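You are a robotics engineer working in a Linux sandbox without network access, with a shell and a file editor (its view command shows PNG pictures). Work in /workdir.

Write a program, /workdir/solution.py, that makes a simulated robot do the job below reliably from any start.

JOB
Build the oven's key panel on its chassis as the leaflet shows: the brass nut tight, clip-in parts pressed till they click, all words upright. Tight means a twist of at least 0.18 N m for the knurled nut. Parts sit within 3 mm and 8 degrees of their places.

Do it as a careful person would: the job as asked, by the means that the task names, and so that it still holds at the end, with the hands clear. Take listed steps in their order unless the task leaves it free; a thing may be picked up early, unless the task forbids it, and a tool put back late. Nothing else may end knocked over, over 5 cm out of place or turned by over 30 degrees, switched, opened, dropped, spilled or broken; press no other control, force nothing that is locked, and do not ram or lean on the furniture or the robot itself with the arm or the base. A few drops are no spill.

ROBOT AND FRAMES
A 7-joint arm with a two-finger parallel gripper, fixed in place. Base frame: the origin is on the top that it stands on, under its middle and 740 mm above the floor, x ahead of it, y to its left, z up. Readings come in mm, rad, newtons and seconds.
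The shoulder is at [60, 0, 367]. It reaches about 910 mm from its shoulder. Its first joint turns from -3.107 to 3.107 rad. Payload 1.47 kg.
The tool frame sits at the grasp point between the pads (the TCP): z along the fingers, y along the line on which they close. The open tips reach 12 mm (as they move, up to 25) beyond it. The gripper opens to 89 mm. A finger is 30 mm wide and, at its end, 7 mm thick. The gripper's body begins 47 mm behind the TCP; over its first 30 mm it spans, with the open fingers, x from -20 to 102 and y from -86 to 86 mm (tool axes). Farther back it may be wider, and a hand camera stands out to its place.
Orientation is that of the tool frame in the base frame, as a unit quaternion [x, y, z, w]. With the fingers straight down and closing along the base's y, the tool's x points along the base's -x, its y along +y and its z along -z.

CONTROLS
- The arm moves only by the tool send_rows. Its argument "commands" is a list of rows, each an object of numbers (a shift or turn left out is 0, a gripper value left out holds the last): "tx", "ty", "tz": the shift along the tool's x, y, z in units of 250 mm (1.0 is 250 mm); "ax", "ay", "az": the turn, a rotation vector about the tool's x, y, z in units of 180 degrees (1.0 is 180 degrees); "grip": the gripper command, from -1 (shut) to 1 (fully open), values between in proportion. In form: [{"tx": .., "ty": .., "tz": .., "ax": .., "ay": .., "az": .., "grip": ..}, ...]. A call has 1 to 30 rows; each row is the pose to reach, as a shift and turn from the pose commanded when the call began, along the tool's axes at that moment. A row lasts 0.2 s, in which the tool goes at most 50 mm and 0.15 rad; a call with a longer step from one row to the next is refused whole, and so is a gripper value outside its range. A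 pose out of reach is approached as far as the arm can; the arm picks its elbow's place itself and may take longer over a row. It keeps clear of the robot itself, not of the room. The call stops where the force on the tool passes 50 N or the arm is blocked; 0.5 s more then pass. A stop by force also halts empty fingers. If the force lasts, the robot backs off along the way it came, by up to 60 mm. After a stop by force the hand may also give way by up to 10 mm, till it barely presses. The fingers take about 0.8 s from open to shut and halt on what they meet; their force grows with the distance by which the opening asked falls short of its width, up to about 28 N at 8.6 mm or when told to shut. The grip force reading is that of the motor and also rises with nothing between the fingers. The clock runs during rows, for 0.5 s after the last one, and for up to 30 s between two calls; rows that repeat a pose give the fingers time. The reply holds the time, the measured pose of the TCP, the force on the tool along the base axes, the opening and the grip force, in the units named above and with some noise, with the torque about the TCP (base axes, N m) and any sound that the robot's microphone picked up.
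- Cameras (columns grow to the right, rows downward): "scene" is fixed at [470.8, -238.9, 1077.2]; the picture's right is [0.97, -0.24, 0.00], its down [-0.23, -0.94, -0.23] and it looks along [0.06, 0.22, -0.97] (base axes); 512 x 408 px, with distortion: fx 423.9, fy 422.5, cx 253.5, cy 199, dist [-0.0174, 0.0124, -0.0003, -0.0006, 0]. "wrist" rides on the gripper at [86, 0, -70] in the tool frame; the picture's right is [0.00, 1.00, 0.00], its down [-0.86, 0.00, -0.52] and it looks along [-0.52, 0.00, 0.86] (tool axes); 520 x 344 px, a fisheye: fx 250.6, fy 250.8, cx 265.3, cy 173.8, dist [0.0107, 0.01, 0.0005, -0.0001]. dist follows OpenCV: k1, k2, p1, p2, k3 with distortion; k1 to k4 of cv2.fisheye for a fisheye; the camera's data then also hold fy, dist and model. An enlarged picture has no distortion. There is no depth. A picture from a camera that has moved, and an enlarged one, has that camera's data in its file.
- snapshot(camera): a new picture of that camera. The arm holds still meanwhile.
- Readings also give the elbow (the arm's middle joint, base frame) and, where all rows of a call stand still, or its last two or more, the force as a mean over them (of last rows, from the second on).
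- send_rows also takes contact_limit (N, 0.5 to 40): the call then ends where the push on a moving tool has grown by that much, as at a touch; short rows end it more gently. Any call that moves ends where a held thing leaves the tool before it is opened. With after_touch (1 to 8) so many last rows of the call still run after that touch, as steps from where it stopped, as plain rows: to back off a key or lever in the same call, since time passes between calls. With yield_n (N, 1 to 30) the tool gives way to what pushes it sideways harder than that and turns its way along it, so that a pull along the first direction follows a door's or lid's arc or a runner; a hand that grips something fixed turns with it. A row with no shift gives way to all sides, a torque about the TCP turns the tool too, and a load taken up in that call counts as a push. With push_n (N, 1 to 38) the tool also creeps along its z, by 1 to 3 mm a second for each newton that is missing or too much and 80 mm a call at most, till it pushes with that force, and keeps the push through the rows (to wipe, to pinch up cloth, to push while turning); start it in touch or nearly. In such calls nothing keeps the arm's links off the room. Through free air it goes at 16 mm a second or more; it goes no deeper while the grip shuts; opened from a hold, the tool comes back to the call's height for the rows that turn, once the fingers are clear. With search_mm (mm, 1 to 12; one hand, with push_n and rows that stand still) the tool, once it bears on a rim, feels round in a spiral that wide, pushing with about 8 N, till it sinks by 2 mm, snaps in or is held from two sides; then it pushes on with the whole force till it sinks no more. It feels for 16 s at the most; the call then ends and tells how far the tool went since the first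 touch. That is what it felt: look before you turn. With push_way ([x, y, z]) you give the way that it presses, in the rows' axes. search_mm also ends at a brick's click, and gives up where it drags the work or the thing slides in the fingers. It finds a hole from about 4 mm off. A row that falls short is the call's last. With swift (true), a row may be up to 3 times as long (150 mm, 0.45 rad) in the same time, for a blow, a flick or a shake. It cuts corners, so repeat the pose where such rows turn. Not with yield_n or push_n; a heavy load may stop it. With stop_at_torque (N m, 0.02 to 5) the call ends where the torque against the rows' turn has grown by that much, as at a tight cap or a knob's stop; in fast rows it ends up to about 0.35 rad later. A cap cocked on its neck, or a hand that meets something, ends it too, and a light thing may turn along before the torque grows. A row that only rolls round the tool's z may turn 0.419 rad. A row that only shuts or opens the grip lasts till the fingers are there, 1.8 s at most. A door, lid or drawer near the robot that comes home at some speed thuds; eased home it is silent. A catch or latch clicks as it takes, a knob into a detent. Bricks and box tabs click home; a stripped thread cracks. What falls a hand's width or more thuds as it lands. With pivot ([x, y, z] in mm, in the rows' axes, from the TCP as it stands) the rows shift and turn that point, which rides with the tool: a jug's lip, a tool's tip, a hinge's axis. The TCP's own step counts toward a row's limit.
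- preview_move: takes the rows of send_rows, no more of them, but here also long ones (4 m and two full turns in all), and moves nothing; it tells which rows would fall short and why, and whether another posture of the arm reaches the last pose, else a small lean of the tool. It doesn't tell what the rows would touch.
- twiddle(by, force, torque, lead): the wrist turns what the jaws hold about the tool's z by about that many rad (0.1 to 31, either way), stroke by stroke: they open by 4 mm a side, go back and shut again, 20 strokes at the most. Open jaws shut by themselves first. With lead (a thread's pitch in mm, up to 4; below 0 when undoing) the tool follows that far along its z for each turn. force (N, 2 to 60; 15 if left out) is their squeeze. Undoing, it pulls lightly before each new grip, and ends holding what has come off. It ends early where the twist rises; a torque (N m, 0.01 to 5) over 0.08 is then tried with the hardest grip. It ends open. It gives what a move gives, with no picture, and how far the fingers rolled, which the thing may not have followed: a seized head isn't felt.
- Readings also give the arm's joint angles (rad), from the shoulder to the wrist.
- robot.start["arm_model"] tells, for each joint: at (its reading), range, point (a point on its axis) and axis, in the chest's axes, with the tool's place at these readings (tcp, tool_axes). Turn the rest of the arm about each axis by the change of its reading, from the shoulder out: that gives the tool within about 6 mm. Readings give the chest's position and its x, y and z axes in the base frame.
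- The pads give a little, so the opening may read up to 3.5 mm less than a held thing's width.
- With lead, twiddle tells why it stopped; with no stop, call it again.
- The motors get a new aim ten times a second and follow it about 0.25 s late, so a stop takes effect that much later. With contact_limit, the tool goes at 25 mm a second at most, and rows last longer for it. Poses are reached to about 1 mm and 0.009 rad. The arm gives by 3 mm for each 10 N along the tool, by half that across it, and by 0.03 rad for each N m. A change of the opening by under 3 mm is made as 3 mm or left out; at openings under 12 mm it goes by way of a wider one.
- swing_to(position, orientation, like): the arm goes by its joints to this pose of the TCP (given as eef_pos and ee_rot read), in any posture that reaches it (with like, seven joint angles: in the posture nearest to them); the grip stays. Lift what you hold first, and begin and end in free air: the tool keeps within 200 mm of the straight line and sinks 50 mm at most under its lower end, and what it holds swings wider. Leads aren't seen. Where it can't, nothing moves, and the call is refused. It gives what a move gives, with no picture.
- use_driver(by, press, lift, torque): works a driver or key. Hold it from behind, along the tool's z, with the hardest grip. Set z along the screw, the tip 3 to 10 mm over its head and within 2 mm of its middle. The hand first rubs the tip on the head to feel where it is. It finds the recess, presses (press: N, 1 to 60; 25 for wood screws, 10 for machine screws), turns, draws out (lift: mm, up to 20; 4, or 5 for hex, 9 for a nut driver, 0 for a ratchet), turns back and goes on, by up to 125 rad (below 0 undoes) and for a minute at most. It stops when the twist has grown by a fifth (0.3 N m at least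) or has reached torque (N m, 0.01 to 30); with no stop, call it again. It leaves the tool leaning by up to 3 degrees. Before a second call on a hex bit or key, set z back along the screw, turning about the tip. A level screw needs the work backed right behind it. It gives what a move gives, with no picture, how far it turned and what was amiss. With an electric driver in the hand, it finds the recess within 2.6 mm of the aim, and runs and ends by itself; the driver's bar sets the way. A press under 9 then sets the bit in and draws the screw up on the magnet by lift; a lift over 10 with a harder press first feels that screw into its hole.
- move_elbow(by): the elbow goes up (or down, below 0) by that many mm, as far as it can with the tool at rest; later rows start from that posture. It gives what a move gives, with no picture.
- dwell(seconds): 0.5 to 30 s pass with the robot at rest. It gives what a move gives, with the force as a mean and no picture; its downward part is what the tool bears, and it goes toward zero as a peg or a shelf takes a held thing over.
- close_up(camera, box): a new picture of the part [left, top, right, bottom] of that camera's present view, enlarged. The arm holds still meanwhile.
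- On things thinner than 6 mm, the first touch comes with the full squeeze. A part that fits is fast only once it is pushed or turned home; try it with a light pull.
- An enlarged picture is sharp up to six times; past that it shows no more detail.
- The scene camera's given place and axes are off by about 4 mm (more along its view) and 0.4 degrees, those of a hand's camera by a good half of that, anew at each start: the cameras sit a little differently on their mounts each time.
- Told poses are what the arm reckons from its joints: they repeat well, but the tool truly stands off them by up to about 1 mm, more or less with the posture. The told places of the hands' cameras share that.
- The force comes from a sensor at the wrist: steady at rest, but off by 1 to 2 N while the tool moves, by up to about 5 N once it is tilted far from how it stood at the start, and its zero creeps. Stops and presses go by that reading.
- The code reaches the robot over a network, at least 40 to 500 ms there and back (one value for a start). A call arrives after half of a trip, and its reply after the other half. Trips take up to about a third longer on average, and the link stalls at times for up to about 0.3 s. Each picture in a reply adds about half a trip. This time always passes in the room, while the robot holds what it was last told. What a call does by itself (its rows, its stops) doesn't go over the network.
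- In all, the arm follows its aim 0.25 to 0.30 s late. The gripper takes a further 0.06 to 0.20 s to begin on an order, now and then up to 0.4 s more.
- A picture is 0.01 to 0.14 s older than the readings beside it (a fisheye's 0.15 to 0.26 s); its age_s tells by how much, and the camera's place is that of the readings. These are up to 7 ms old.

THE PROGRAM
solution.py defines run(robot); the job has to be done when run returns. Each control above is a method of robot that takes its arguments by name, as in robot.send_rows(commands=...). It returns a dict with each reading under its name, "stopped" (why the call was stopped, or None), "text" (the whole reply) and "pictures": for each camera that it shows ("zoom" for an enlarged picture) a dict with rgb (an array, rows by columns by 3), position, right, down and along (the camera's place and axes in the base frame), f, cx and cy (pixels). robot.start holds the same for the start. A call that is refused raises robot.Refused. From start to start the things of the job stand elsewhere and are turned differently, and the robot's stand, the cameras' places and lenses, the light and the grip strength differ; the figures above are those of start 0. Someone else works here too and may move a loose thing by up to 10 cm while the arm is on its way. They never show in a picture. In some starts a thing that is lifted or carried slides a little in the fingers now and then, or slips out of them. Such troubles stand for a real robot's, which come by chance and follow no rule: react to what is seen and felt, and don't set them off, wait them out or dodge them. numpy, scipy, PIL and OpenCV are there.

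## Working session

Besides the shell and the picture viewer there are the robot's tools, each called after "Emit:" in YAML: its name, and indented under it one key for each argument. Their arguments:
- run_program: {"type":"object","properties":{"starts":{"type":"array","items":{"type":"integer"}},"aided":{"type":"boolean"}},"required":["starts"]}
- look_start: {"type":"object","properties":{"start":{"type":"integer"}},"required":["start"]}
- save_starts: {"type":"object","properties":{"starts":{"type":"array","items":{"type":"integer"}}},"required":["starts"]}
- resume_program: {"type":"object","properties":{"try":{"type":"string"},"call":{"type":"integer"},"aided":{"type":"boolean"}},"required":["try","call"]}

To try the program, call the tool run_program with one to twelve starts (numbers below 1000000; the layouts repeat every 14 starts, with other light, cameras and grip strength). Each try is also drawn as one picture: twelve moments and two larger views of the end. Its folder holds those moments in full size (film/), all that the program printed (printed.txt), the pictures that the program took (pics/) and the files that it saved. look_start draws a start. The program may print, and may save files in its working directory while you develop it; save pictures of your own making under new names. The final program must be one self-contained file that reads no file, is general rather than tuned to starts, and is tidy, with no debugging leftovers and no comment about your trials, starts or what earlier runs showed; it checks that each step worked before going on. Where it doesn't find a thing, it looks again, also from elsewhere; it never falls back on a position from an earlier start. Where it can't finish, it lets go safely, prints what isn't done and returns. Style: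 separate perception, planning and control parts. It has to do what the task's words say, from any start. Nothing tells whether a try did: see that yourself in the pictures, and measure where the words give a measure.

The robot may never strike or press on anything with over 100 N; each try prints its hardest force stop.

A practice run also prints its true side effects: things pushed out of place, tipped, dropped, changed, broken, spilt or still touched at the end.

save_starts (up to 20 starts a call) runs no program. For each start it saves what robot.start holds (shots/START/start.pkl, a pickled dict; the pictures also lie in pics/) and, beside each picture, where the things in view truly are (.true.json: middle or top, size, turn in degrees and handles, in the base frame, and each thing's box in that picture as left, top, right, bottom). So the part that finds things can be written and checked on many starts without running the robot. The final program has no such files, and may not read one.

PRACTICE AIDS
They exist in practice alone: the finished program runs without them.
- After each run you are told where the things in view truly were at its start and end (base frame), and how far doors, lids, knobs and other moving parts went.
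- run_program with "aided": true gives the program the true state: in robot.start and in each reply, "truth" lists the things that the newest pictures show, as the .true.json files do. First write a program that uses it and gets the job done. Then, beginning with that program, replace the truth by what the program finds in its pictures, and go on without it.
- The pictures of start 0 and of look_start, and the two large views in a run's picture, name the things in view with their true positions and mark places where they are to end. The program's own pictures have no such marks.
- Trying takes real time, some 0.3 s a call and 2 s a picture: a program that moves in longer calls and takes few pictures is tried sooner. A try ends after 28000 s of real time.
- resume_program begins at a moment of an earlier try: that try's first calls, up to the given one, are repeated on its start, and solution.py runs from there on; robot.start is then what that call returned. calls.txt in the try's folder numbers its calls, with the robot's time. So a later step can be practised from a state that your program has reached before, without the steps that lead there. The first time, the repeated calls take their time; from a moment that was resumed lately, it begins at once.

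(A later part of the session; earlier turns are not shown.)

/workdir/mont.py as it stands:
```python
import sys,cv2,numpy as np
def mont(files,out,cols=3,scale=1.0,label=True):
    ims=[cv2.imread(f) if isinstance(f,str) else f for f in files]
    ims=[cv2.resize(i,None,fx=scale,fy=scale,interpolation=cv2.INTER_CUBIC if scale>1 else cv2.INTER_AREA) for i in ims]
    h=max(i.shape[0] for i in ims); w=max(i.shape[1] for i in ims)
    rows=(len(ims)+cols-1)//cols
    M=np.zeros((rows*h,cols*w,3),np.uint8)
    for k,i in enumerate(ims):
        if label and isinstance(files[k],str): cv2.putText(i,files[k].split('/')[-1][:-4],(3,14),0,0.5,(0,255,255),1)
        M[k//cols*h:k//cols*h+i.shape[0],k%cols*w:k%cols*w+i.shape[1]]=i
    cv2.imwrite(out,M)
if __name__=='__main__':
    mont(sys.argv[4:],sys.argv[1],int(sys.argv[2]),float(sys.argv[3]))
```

Emit:
run_program:
  starts: [4]
  aided: true

```text
start 4: the program ran to its end; ended at 279 s after 226 calls; force stops 0; side effects: none; picture: runs/005_start4/film.png
truly, at the start (base frame, mm): scale ring middle [305.0, -63.0, 4.0], turned -76.0 degrees; coil spring middle [408.0, 120.0, 7.0], turned 35.0 degrees; coil spring middle [277.0, -158.0, 7.0], turned -96.0 degrees; display board middle [323.0, 122.0, 8.0], turned -83.0 degrees; display cover middle [375.0, 16.0, 10.0], turned 179.0 degrees; switch board middle [177.0, 184.0, 6.0], turned -130.0 degrees; key frame middle [220.0, 39.0, 9.0], turned 97.0 degrees; thaw key cap middle [771.0, 2.0, 8.0], turned 77.0 degrees; power key cap middle [772.0, 57.0, 8.0], turned -110.0 degrees; timer key cap middle [847.0, 3.0, 8.0], turned -72.0 degrees; minus key cap middle [741.0, 163.0, 8.0], turned -131.0 degrees; plate key cap middle [800.0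, -138.0, 8.0], turned -73.0 degrees; plus key cap middle [673.0, -152.0, 8.0], turned -141.0 degrees; round beeper middle [599.0, -62.0, 7.0], turned -109.0 degrees; knurled nut middle [583.0, 196.0, 5.0], turned -146.0 degrees; timer knob middle [680.0, -38.0, 11.0], turned 68.0 degrees
truly, at the end (base frame, mm): scale ring middle [305.0, -63.0, 4.0], turned -76.0 degrees; display board middle [323.0, 122.0, 8.0], turned -83.0 degrees; display cover middle [375.0, 16.0, 10.0], turned 179.0 degrees; switch board middle [177.0, 184.0, 6.0], turned -130.0 degrees; key frame middle [220.0, 39.0, 9.0], turned 97.0 degrees; thaw key cap middle [771.0, 2.0, 8.0], turned 77.0 degrees; power key cap middle [772.0, 57.0, 8.0], turned -110.0 degrees; timer key cap middle [847.0, 3.0, 8.0], turned -72.0 degrees; minus key cap middle [741.0, 163.0, 8.0], turned -131.0 degrees; plate key cap middle [800.0, -138.0, 8.0], turned -73.0 degrees; plus key cap middle [673.0, -152.0, 8.0], turned -141.0 degrees; round beeper middle [599.0, -62.0, 7.0], turned -109.0 degrees; knurled nut middle [583.0, 196.0, 5.0], turned -146.0 degrees; timer knob middle [680.0, -38.0, 11.0], turned 68.0 degrees; stop key cap middle [629.0, -150.0, 9.0], turned 104.0 degrees; start key cap middle [644.0, 117.0, 9.0], turned -60.0 degrees
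[]
dwell          t=249.7 p=[612.5, -81.9, 84.9] err=[ 0.4  0.2 -0.1] rerr=[-0.2  0.1 -0. ] F=[0.2, -0.1, 0.1] T=[0.0, 0.03, 0.0] o=88.7 g=0.1 None ['mean force: [0.17, -0.03, 0.12]']
swing          t=252.6 p=[560.7, -166.7, 84.2] err=[-0.4  0.2 -0.8] rerr=[ 0.2  0.  -0.1] F=[0.0, -0.1, 0.0] T=[0.02, 0.02, -0.01] o=88.7 g=0.0 None []
dwell          t=253.6 p=[561.0, -166.6, 84.3] err=[-0.1  0.3 -0.7] rerr=[ 0.1  0.  -0.1] F=[0.3, 0.0, 0.3] T=[0.02, 0.07, -0.01] o=88.7 g=0.1 None ['mean force: [0.19, -0.1, 0.2]']
swing          t=256.6 p=[608.8, 177.5, 85.4] err=[-0.2 -0.1  0.4] rerr=[-0.   0.2 -0. ] F=[0.2, -0.2, 0.3] T=[0.03, 0.04, 0.0] o=88.7 g=0.1 None []
dwell          t=257.7 p=[608.8, 177.4, 85.4] err=[-0.2 -0.2  0.4] rerr=[-0.   0.2  0.1] F=[0.0, 0.0, -0.2] T=[0.01, 0.01, -0.01] o=88.7 g=0.1 None ['mean force: [0.1, 0.0, 0.04]']
move           t=259.5 p=[666.0, 78.2, 69.3] err=[-0.5  0.2 -0.7] rerr=[-0.   0.2  0.1] F=[0.4, 0.0, 0.3] T=[0.0, 0.07, -0.01] o=88.7 g=0.1 None ['mean force: [0.46, -0.34, 0.03]']
move           t=260.5 p=[666.7, 78.2, 110.2] err=[0.2 0.2 0.2] rerr=[-0.   0.2  0.1] F=[0.3, 0.2, 0.5] T=[-0.03, 0.05, 0.0] o=88.7 g=0.0 None []
swing          t=263.0 p=[583.4, 82.2, 85.0] err=[0.  0.2 0. ] rerr=[-0.2 -0.1  0.1] F=[0.2, -0.1, 0.1] T=[0.01, 0.03, -0.01] o=88.7 g=0.0 None []
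dwell          t=264.1 p=[583.7, 82.1, 85.0] err=[0.3 0.1 0. ] rerr=[-0.2 -0.2 -0.1] F=[0.1, 0.1, 0.0] T=[-0.02, 0.03, -0.01] o=88.7 g=0.1 None ['mean force: [0.15, 0.0, 0.12]']
move           t=265.9 p=[682.9, 139.6, 69.4] err=[-0.1  0.1 -0.6] rerr=[-0.2 -0.1 -0.1] F=[0.1, 0.3, 0.0] T=[-0.04, 0.04, -0.01] o=88.7 g=0.2 None ['mean force: [0.49, 0.16, -0.14]']
move           t=267.6 p=[682.9, 139.2, 108.7] err=[-0.1 -0.3 -1.3] rerr=[-0.2 -0.1 -0.1] F=[0.0, 0.1, 0.0] T=[-0.02, 0.02, 0.02] o=88.7 g=0.2 None []
swing          t=271.0 p=[678.4, 56.4, 85.2] err=[-0.6  0.   0.2] rerr=[ 0.1 -0.1 -0. ] F=[-0.1, 0.1, -0.2] T=[-0.01, -0.01, 0.0] o=88.7 g=0.0 None []
dwell          t=272.0 p=[678.4, 56.4, 85.0] err=[-0.6  0.   0. ] rerr=[ 0.1 -0.1 -0. ] F=[0.0, -0.1, 0.1] T=[0.02, 0.02, -0.01] o=88.7 g=0.0 None ['mean force: [-0.03, 0.02, 0.02]']
swing          t=278.1 p=[705.1, 151.5, 85.0] err=[ 0.5 -0.5  0. ] rerr=[-0.   0.1  0.1] F=[0.1, 0.1, 0.0] T=[-0.02, 0.02, 0.0] o=88.7 g=0.0 None []
dwell          t=279.1 p=[705.1, 151.5, 85.0] err=[ 0.5 -0.5  0. ] rerr=[-0.   0.1  0.1] F=[0.4, -0.1, 0.1] T=[0.02, 0.08, 0.0] o=88.7 g=0.1 None ['mean force: [0.25, -0.01, 0.09]']
```

```bash
cd /workdir; grep -v '^\(move\|swing\|dwell\)' runs/005_start4/printed.txt | cut -c1-3000; cat > lm.py <<'EOF'
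import sys,pickle,cv2,re
from mont import mont
L=pickle.load(open(sys.argv[1]+'/log.pkl','rb'))
pat=sys.argv[2]; cols=int(sys.argv[3]); sc=float(sys.argv[4])
ims=[]
for i,e in enumerate(L):
    if re.search(pat,e['tag']):
        im=e['pic']['rgb'][:,:,::-1].copy(); cv2.putText(im,'%d %s'%(i,e['tag']),(3,16),0,0.55,(0,255,255),1); ims.append(im)
print(len(ims)); mont(ims,sys.argv[5] if len(sys.argv)>5 else 'v/a.png',cols,sc)
EOF
python3 lm.py runs/005_start4 '(board|cover|frame).*(\|[01]\|)' 4 1; python3 lm.py runs/005_start4 '(ring|nut|knob|beeper|spring0).*(\|[01]\|)' 4 1 v/b.png
```

```text
{'scale ring': {'name': 'scale ring', 'centre': [305.0, -63.0, 4.0], 'size': [46.0, 46.0, 8.0], 'yaw': -76.0, 'tilt': 0, 'foot_top_z': [0.0, 8.0]}, 'spring0': {'name': 'coil spring', 'centre': [408.0, 120.0, 7.0], 'size': [11.0, 11.0, 14.0], 'yaw': 35.0, 'tilt': 0, 'foot_top_z': [0.0, 14.0]}, 'spring1': {'name': 'coil spring', 'centre': [277.0, -158.0, 7.0], 'size': [11.0, 11.0, 14.0], 'yaw': -96.0, 'tilt': 0, 'foot_top_z': [0.0, 14.0]}, 'display board': {'name': 'display board', 'centre': [323.0, 122.0, 8.0], 'size': [66.0, 28.0, 16.0], 'yaw': -83.0, 'tilt': 0, 'foot_top_z': [0.0, 16.0]}, 'display cover': {'name': 'display cover', 'centre': [375.0, 16.0, 10.0], 'size': [84.0, 44.0, 20.0], 'yaw': 179.0, 'tilt': 0, 'foot_top_z': [0.0, 20.0]}, 'switch board': {'name': 'switch board', 'centre': [177.0, 184.0, 6.0], 'size': [72.0, 47.0, 12.0], 'yaw': -130.0, 'tilt': 0, 'foot_top_z': [0.0, 12.0]}, 'key frame': {'name': 'key frame', 'centre': [220.0, 39.0, 9.0], 'size': [88.0, 58.0, 18.0], 'yaw': 97.0, 'tilt': 0, 'foot_top_z': [0.0, 18.0]}, 'thaw key cap': {'name': 'thaw key cap', 'centre': [771.0, 2.0, 8.0], 'size': [20.0, 14.0, 16.0], 'yaw': 77.0, 'tilt': 0, 'foot_top_z': [0.0, 16.0]},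 'power key cap': {'name': 'power key cap', 'centre': [772.0, 57.0, 8.0], 'size': [20.0, 14.0, 16.0], 'yaw': -110.0, 'tilt': 0, 'foot_top_z': [0.0, 16.0]}, 'timer key cap': {'name': 'timer key cap', 'centre': [847.0, 3.0, 8.0], 'size': [20.0, 14.0, 16.0], 'yaw': -72.0, 'tilt': 0, 'foot_top_z': [0.0, 16.0]}, 'minus key cap': {'name': 'minus key cap', 'centre': [741.0, 163.0, 8.0], 'size': [20.0, 14.0, 16.0], 'yaw': -131.0, 'tilt': 0, 'foot_top_z': [0.0, 16.0]}, 'plate key cap': {'name': 'plate key cap', 'centre': [800.0, -138.0, 8.0], 'size': [20.0, 14.0, 16.0], 'yaw': -73.0, 'tilt': 0, 'foot_top_z': [0.0, 16.0]}, 'plus key cap': {'name': 'plus key cap', 'centre': [673.0, -152.0, 8.0], 'size': [20.0, 14.0, 16.0], 'yaw': -141.0, 'tilt': 0, 'foot_top_z': [0.0, 16.0]}, 'round beeper': {'name': 'round beeper', 'centre': [599.0, -62.0, 7.0], 'size': [14.0, 14.0, 13.0], 'yaw': -109.0, 'tilt': 0, 'foot_top_z': [0.0, 13.0]}, 'knurled nut': {'name': 'knurled nut', 'centre': [583.0, 196.0, 5.0], 'size': [26.0, 26.0, 9.0], 'yaw': -146.0, 'tilt': 0, 'foot_top_z': [0.0, 9.0]}, 'timer knob': {'name': 'timer knob', 'centre': [680.0, -38.0, 11.0], 'size': [37.0, 37.0, 21.0], 'yaw': 68.0, 'tilt': 0, 'foot_top_z': [0.0, 21.0]}, 'stop key cap': {'name': 'stop key cap', 'centre': [629.0, -150.0, 9.0], 'size': [32.0, 16.0, 17.0], 'yaw': 104.0, 'tilt': 0, 'foot_top_z': [0.0, 17.0]}, 'start key cap': {'name': 'start key cap', 'centre': [644.0, 117.0, 9.0], 'size': [32.0, 16.0, 17.0], 'yaw': -60.0, 'tilt': 0, 'foot_top_z': [0.0, 17.0]}}
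display board 1 it found no way there; nothing moved
switch board 1 it found no way there; nothing moved
switch board 2 it found no way there; nothing moved
switch board 3 it found no way there; nothing moved
key frame 0 it found no way there; nothing moved
key frame 2 it found no way there; nothing moved
key frame 3 it found no way there; nothing moved
thaw key cap 1 it found no way there; nothing moved
thaw key cap 2 it found no way there; nothing moved
power key cap 0 it found no way there; nothing moved
timer key cap 0 it found no way there; nothing moved
minus key cap 0 it found no way there; nothing moved
10
24
```

View /workdir/v/a.png

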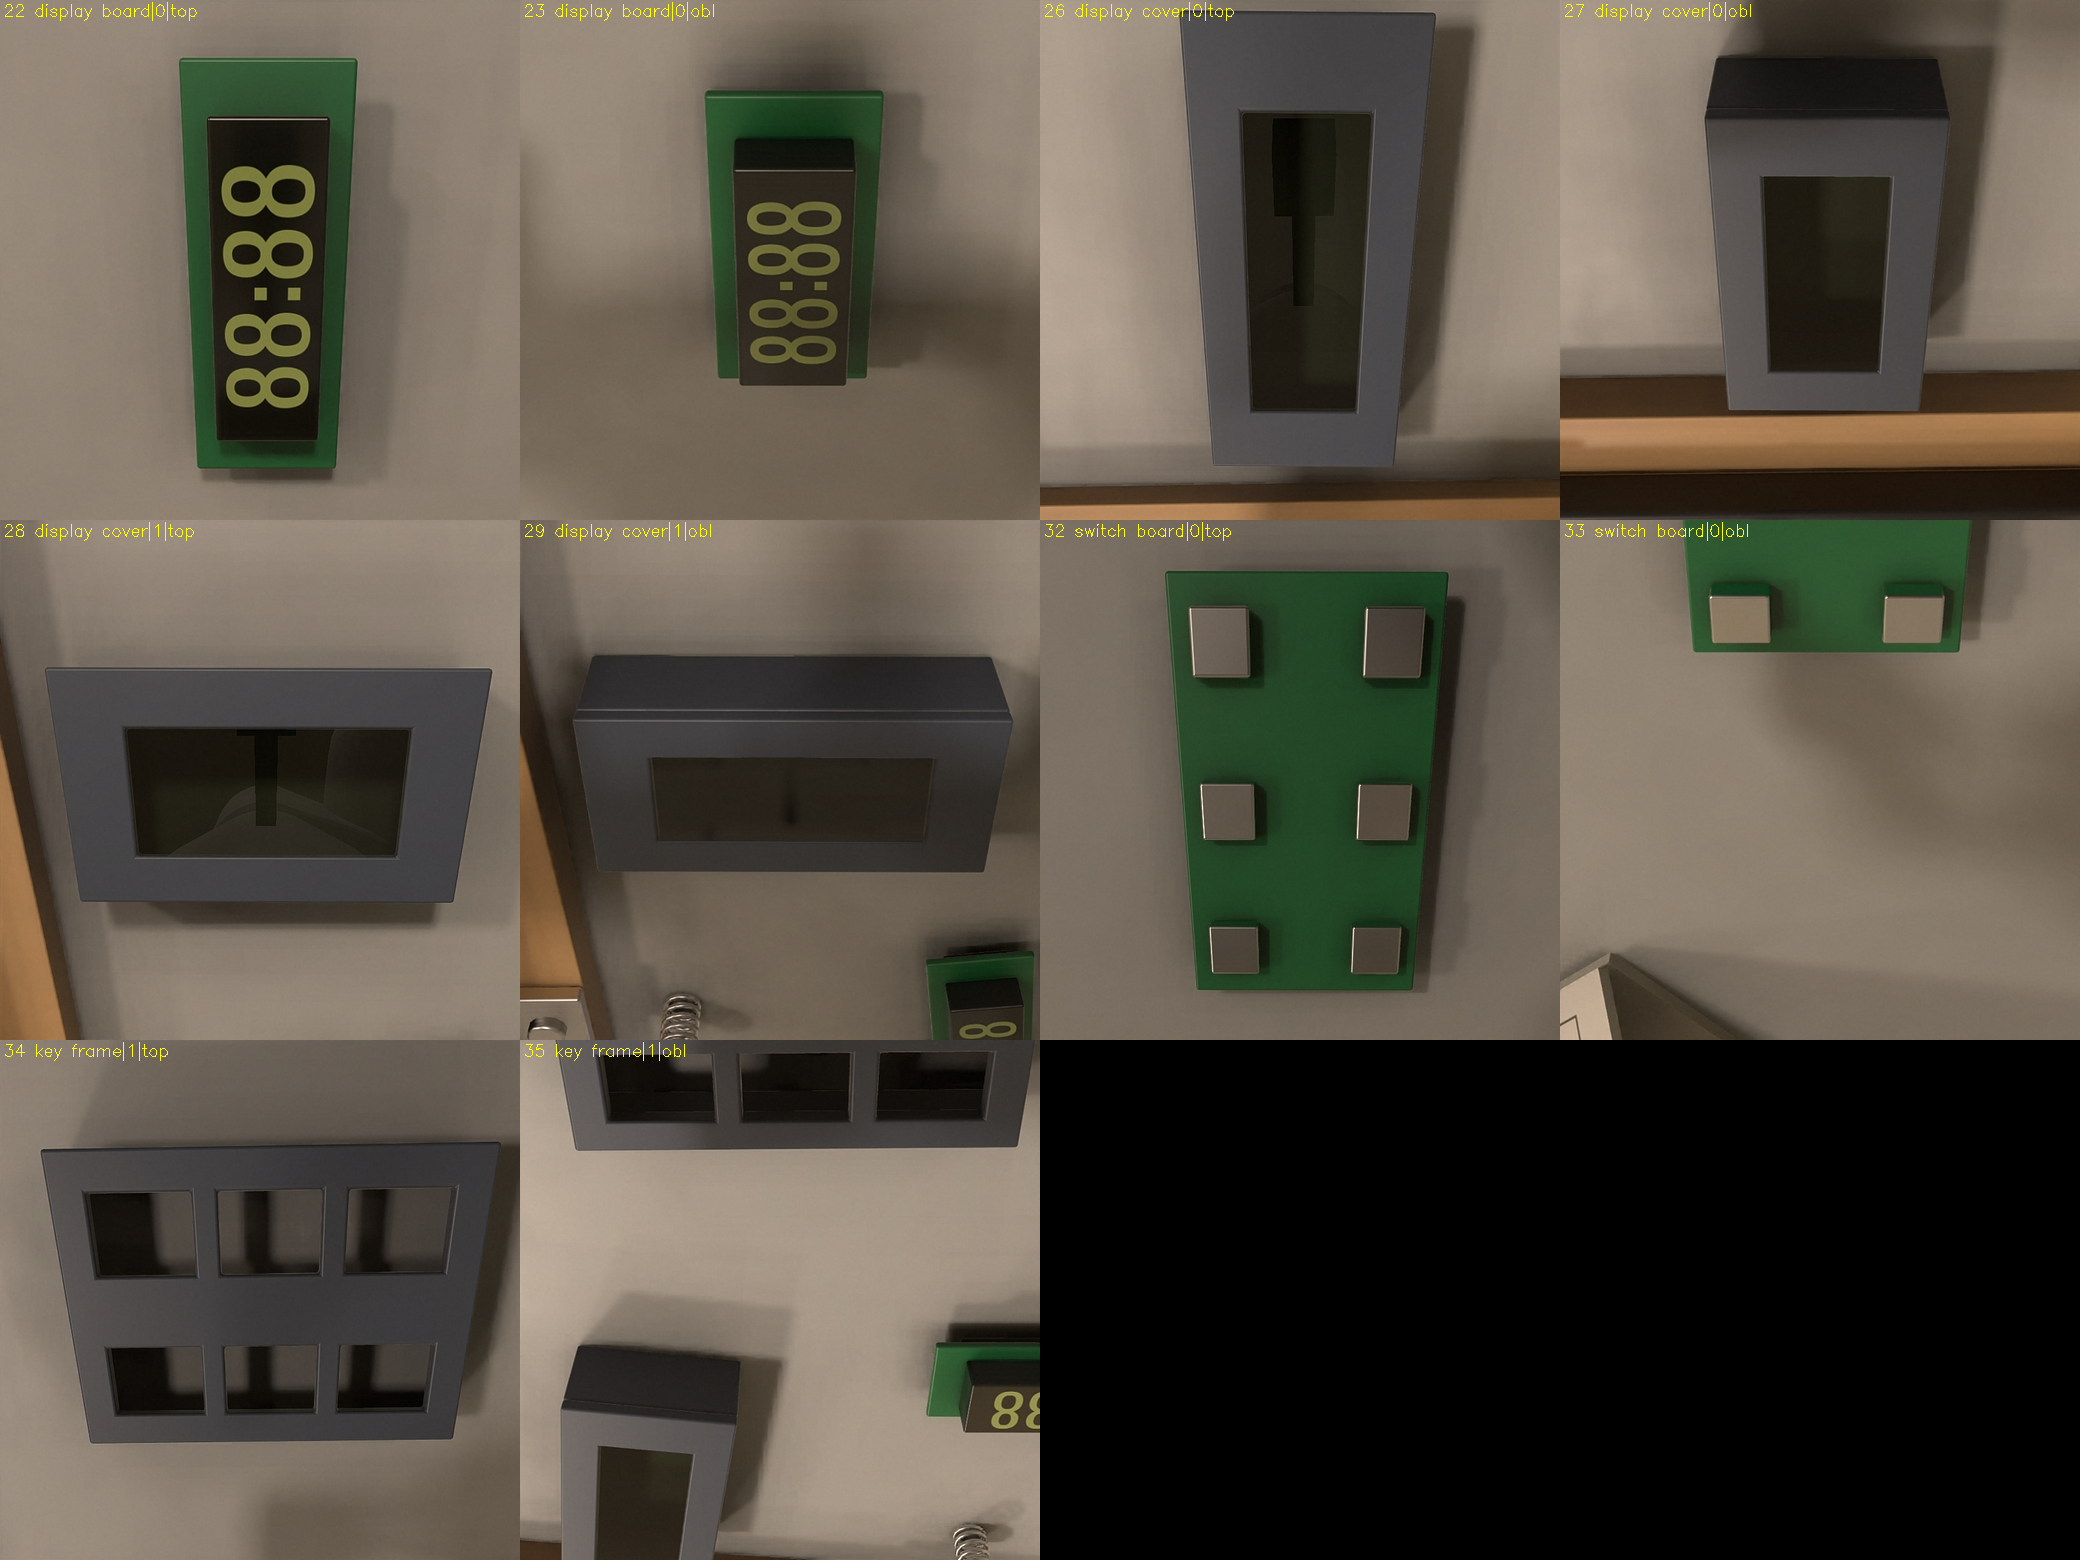

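View /workdir/v/b.png

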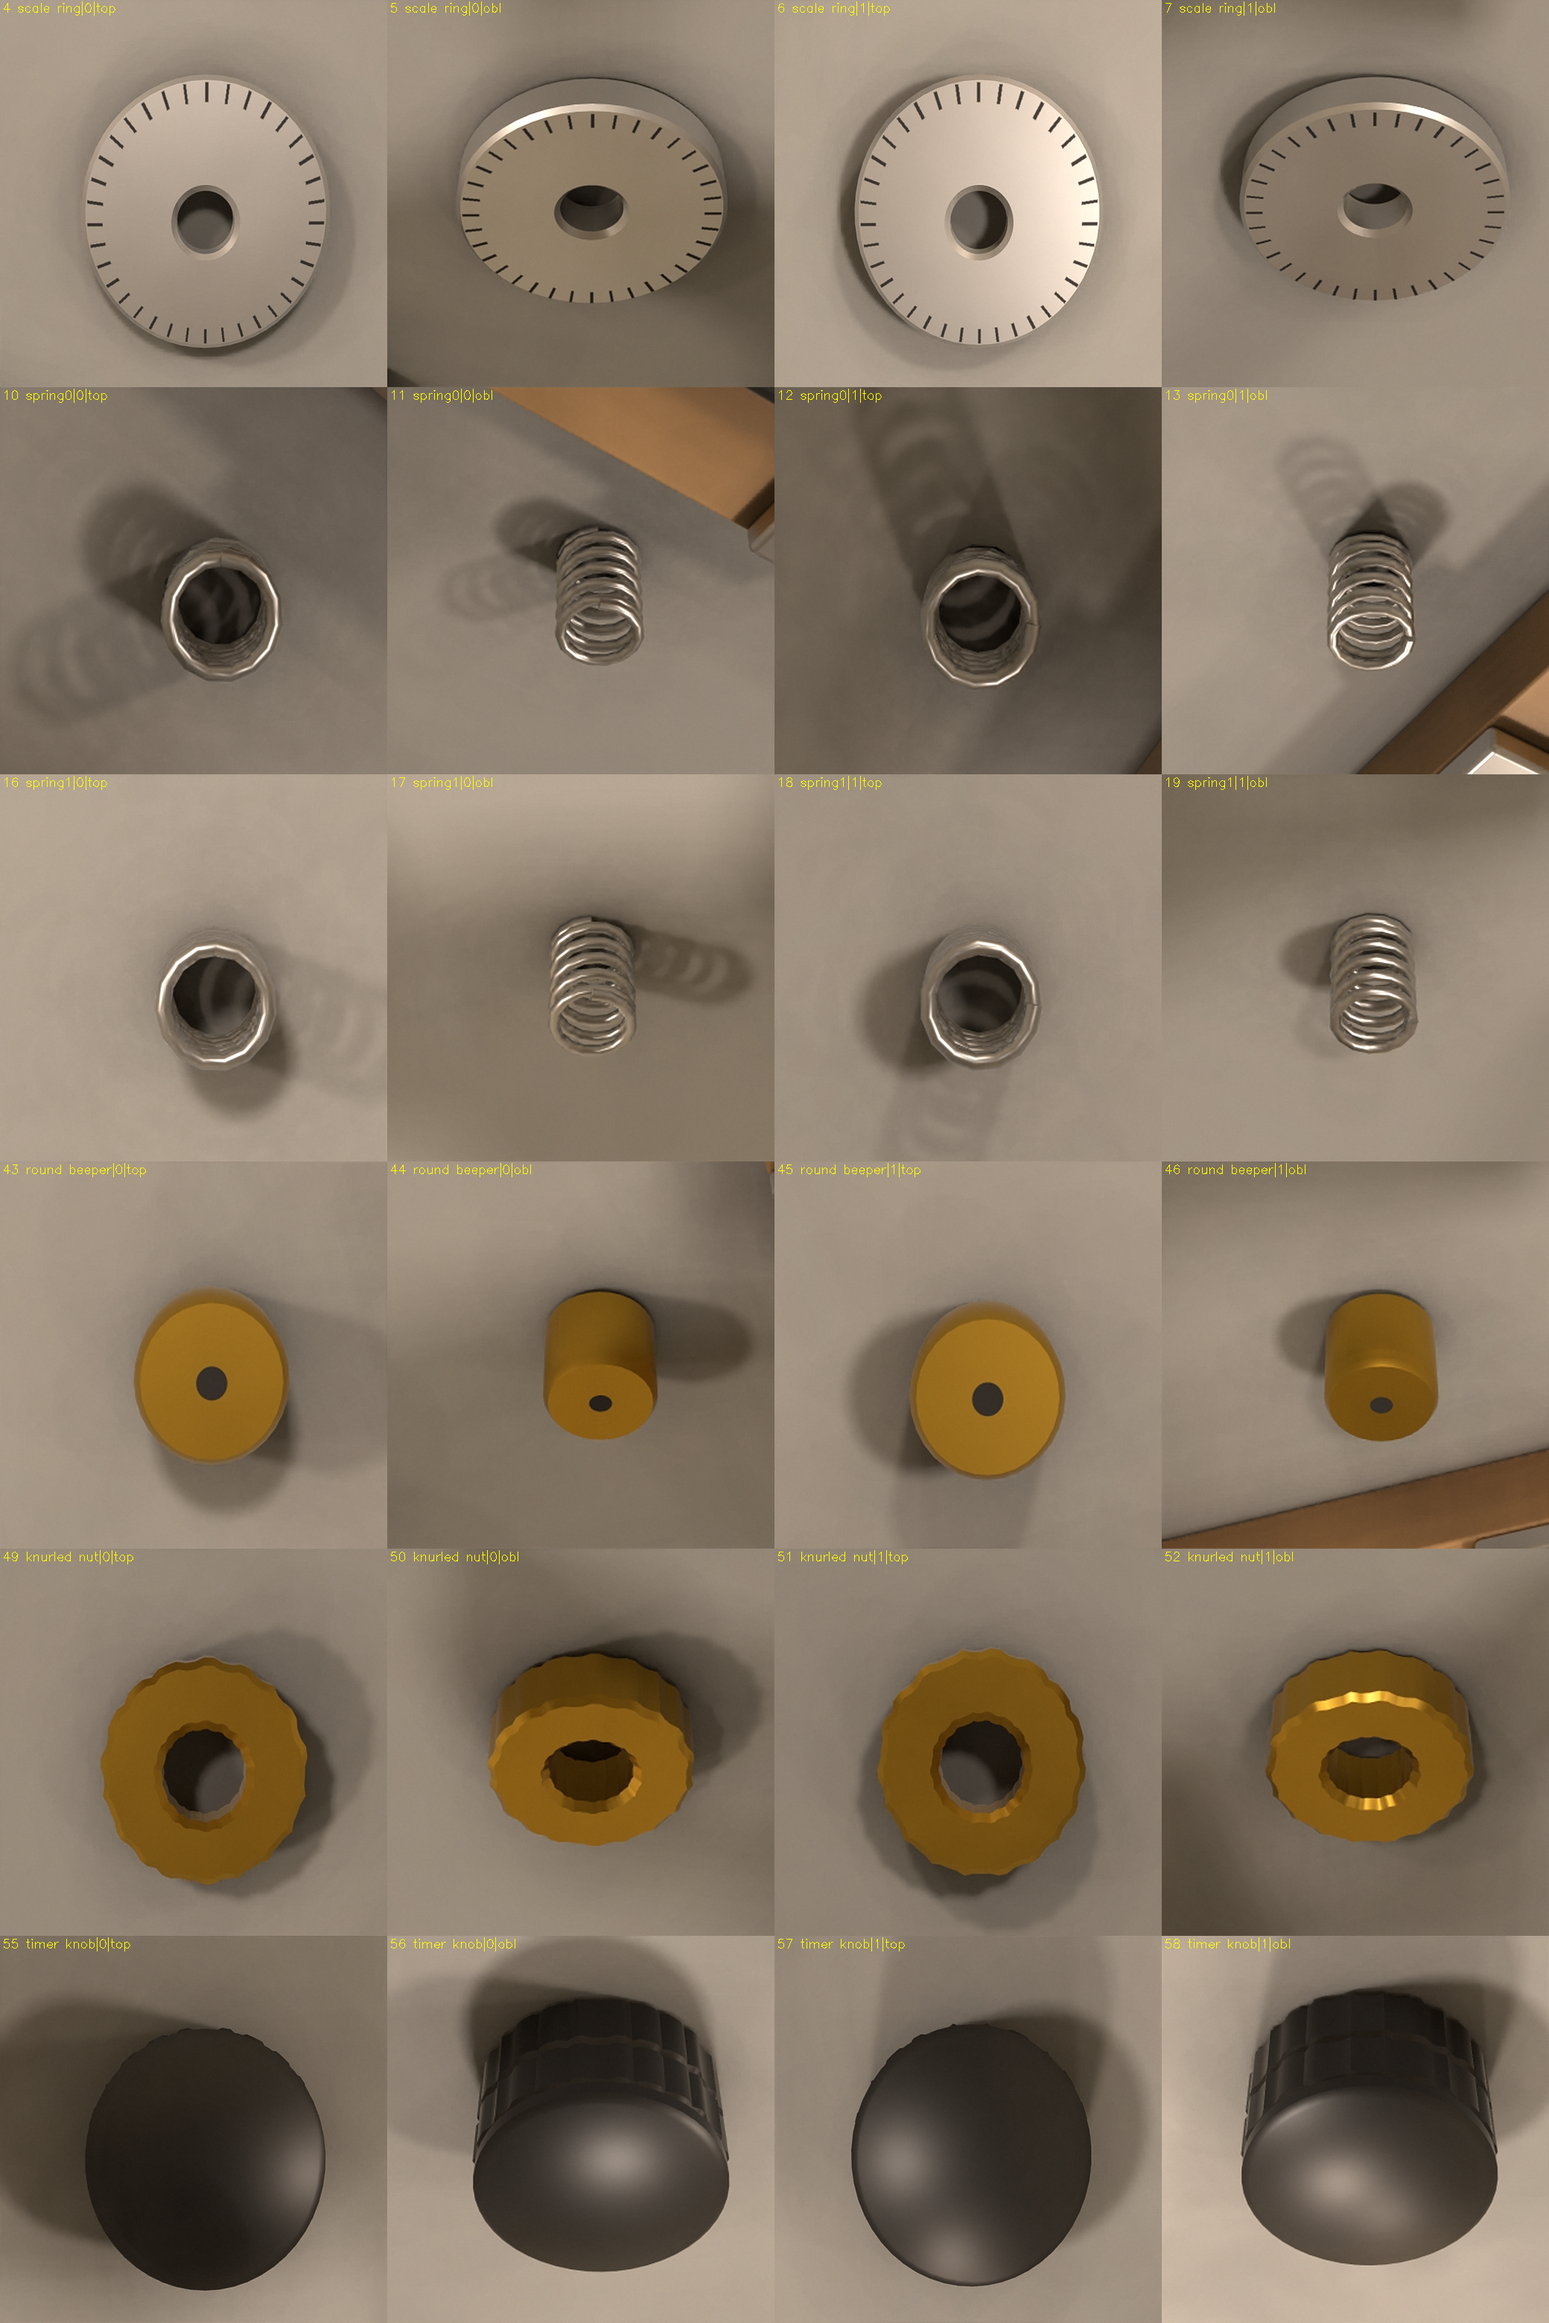

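```bash
cd /workdir; python3 lm.py runs/005_start4 'key cap.*(\|[01]\|)' 4 0.9; python3 lm.py runs/005_start4 '^(s|w)$' 2 1.8 v/b.png; grep -B1 -A1 'err=\[ *-\?[0-9][0-9]' runs/005_start4/printed.txt | cut -c1-420 | head -30
```

```text
14
4
dwell          t=126.9 p=[222.0, 237.6, 85.5] err=[ 0.  -0.   0.5] rerr=[-0.2  0.2 -0.2] F=[0.0, -0.2, 0.1] T=[0.03, 0.01, 0.0] o=88.7 g=0.0 None ['mean force: [0.14, -0.13, 0.2]']
move           t=129.0 p=[186.8, 195.7, 77.2] err=[38.7 46.2  7.2] rerr=[-0.2  0.2 -0.2] F=[0.2, -0.1, 0.1] T=[0.01, 0.03, 0.0] o=88.7 g=0.0 None ["out of reach, approached as far as the arm can: row 2 (row 2: the arm would meet the robot's body; short by 22.0 mm and 0.0 rad)"]
move           t=131.1 p=[186.3, 195.6, 101.1] err=[38.2 46.1 -8.9] rerr=[ 0.  -0.1 -0.1] F=[0.1, -0.3, -0.1] T=[0.02, 0.02, -0.02] o=88.7 g=0.0 None ["out of reach, approached as far as the arm can: row 1 (row 1: the arm would meet the robot's body; short by 16.0 mm and 0.0 rad)"]
switch board 1 it found no way there; nothing moved
--
dwell          t=138.9 p=[289.2, 47.2, 84.7] err=[-0.3 -0.3 -0.3] rerr=[-0.2 -0.2 -0.2] F=[0.1, -0.2, 0.0] T=[0.01, 0.03, -0.01] o=88.7 g=0.1 None ['mean force: [0.03, -0.14, -0.08]']
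move           t=140.0 p=[240.2, 41.7, 78.3] err=[64.9  8.2  8.3] rerr=[-0.2 -0.2 -0.2] F=[-0.1, -0.1, 0.2] T=[0.0, 0.0, -0.01] o=88.7 g=0.0 None ["out of reach, approached as far as the arm can: row 2 (row 2: the arm would meet the robot's body; short by 28.0 mm and 0.0 rad)"]
move           t=141.8 p=[239.9, 41.6, 118.6] err=[64.6  8.1  8.6] rerr=[ 0.  0. -0.] F=[0.0, 0.2, -0.1] T=[-0.02, 0.04, -0.01] o=88.7 g=0.1 None []
key frame 2 it found no way there; nothing moved
--
dwell          t=155.5 p=[779.2, -71.3, 84.6] err=[-0.3 -0.2 -0.4] rerr=[0.1 0.1 0.2] F=[0.3, -0.3, 0.0] T=[0.04, 0.05, 0.0] o=88.7 g=0.0 None ['mean force: [0.24, -0.19, -0.05]']
move           t=156.5 p=[779.2, -75.4, 83.4] err=[-34.  105.6  13.4] rerr=[-0.1  0.1  0.1] F=[0.3, -0.3, -0.6] T=[0.05, 0.07, 0.01] o=88.7 g=0.1 None ['out of reach, approached as far as the arm can: row 1 (row 1: the arm is stretched; short by 34.0 mm and 0.0 rad)']
move           t=158.2 p=[780.1, -75.5, 123.2] err=[-33.1 105.5  13.2] rerr=[-0.1 -0.1  0.1] F=[0.3, 0.2, 0.2] T=[-0.04, 0.05, 0.01] o=88.7 g=0.1 None []
swing          t=161.0 p=[727.0, -107.5, 84.9] err=[-0.4  0.4 -0.1] rerr=[ 0.  -0.   0.3] F=[0.2, -0.1, 0.0] T=[0.01, 0.05, -0.01] o=88.7 g=0.0 None []
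```

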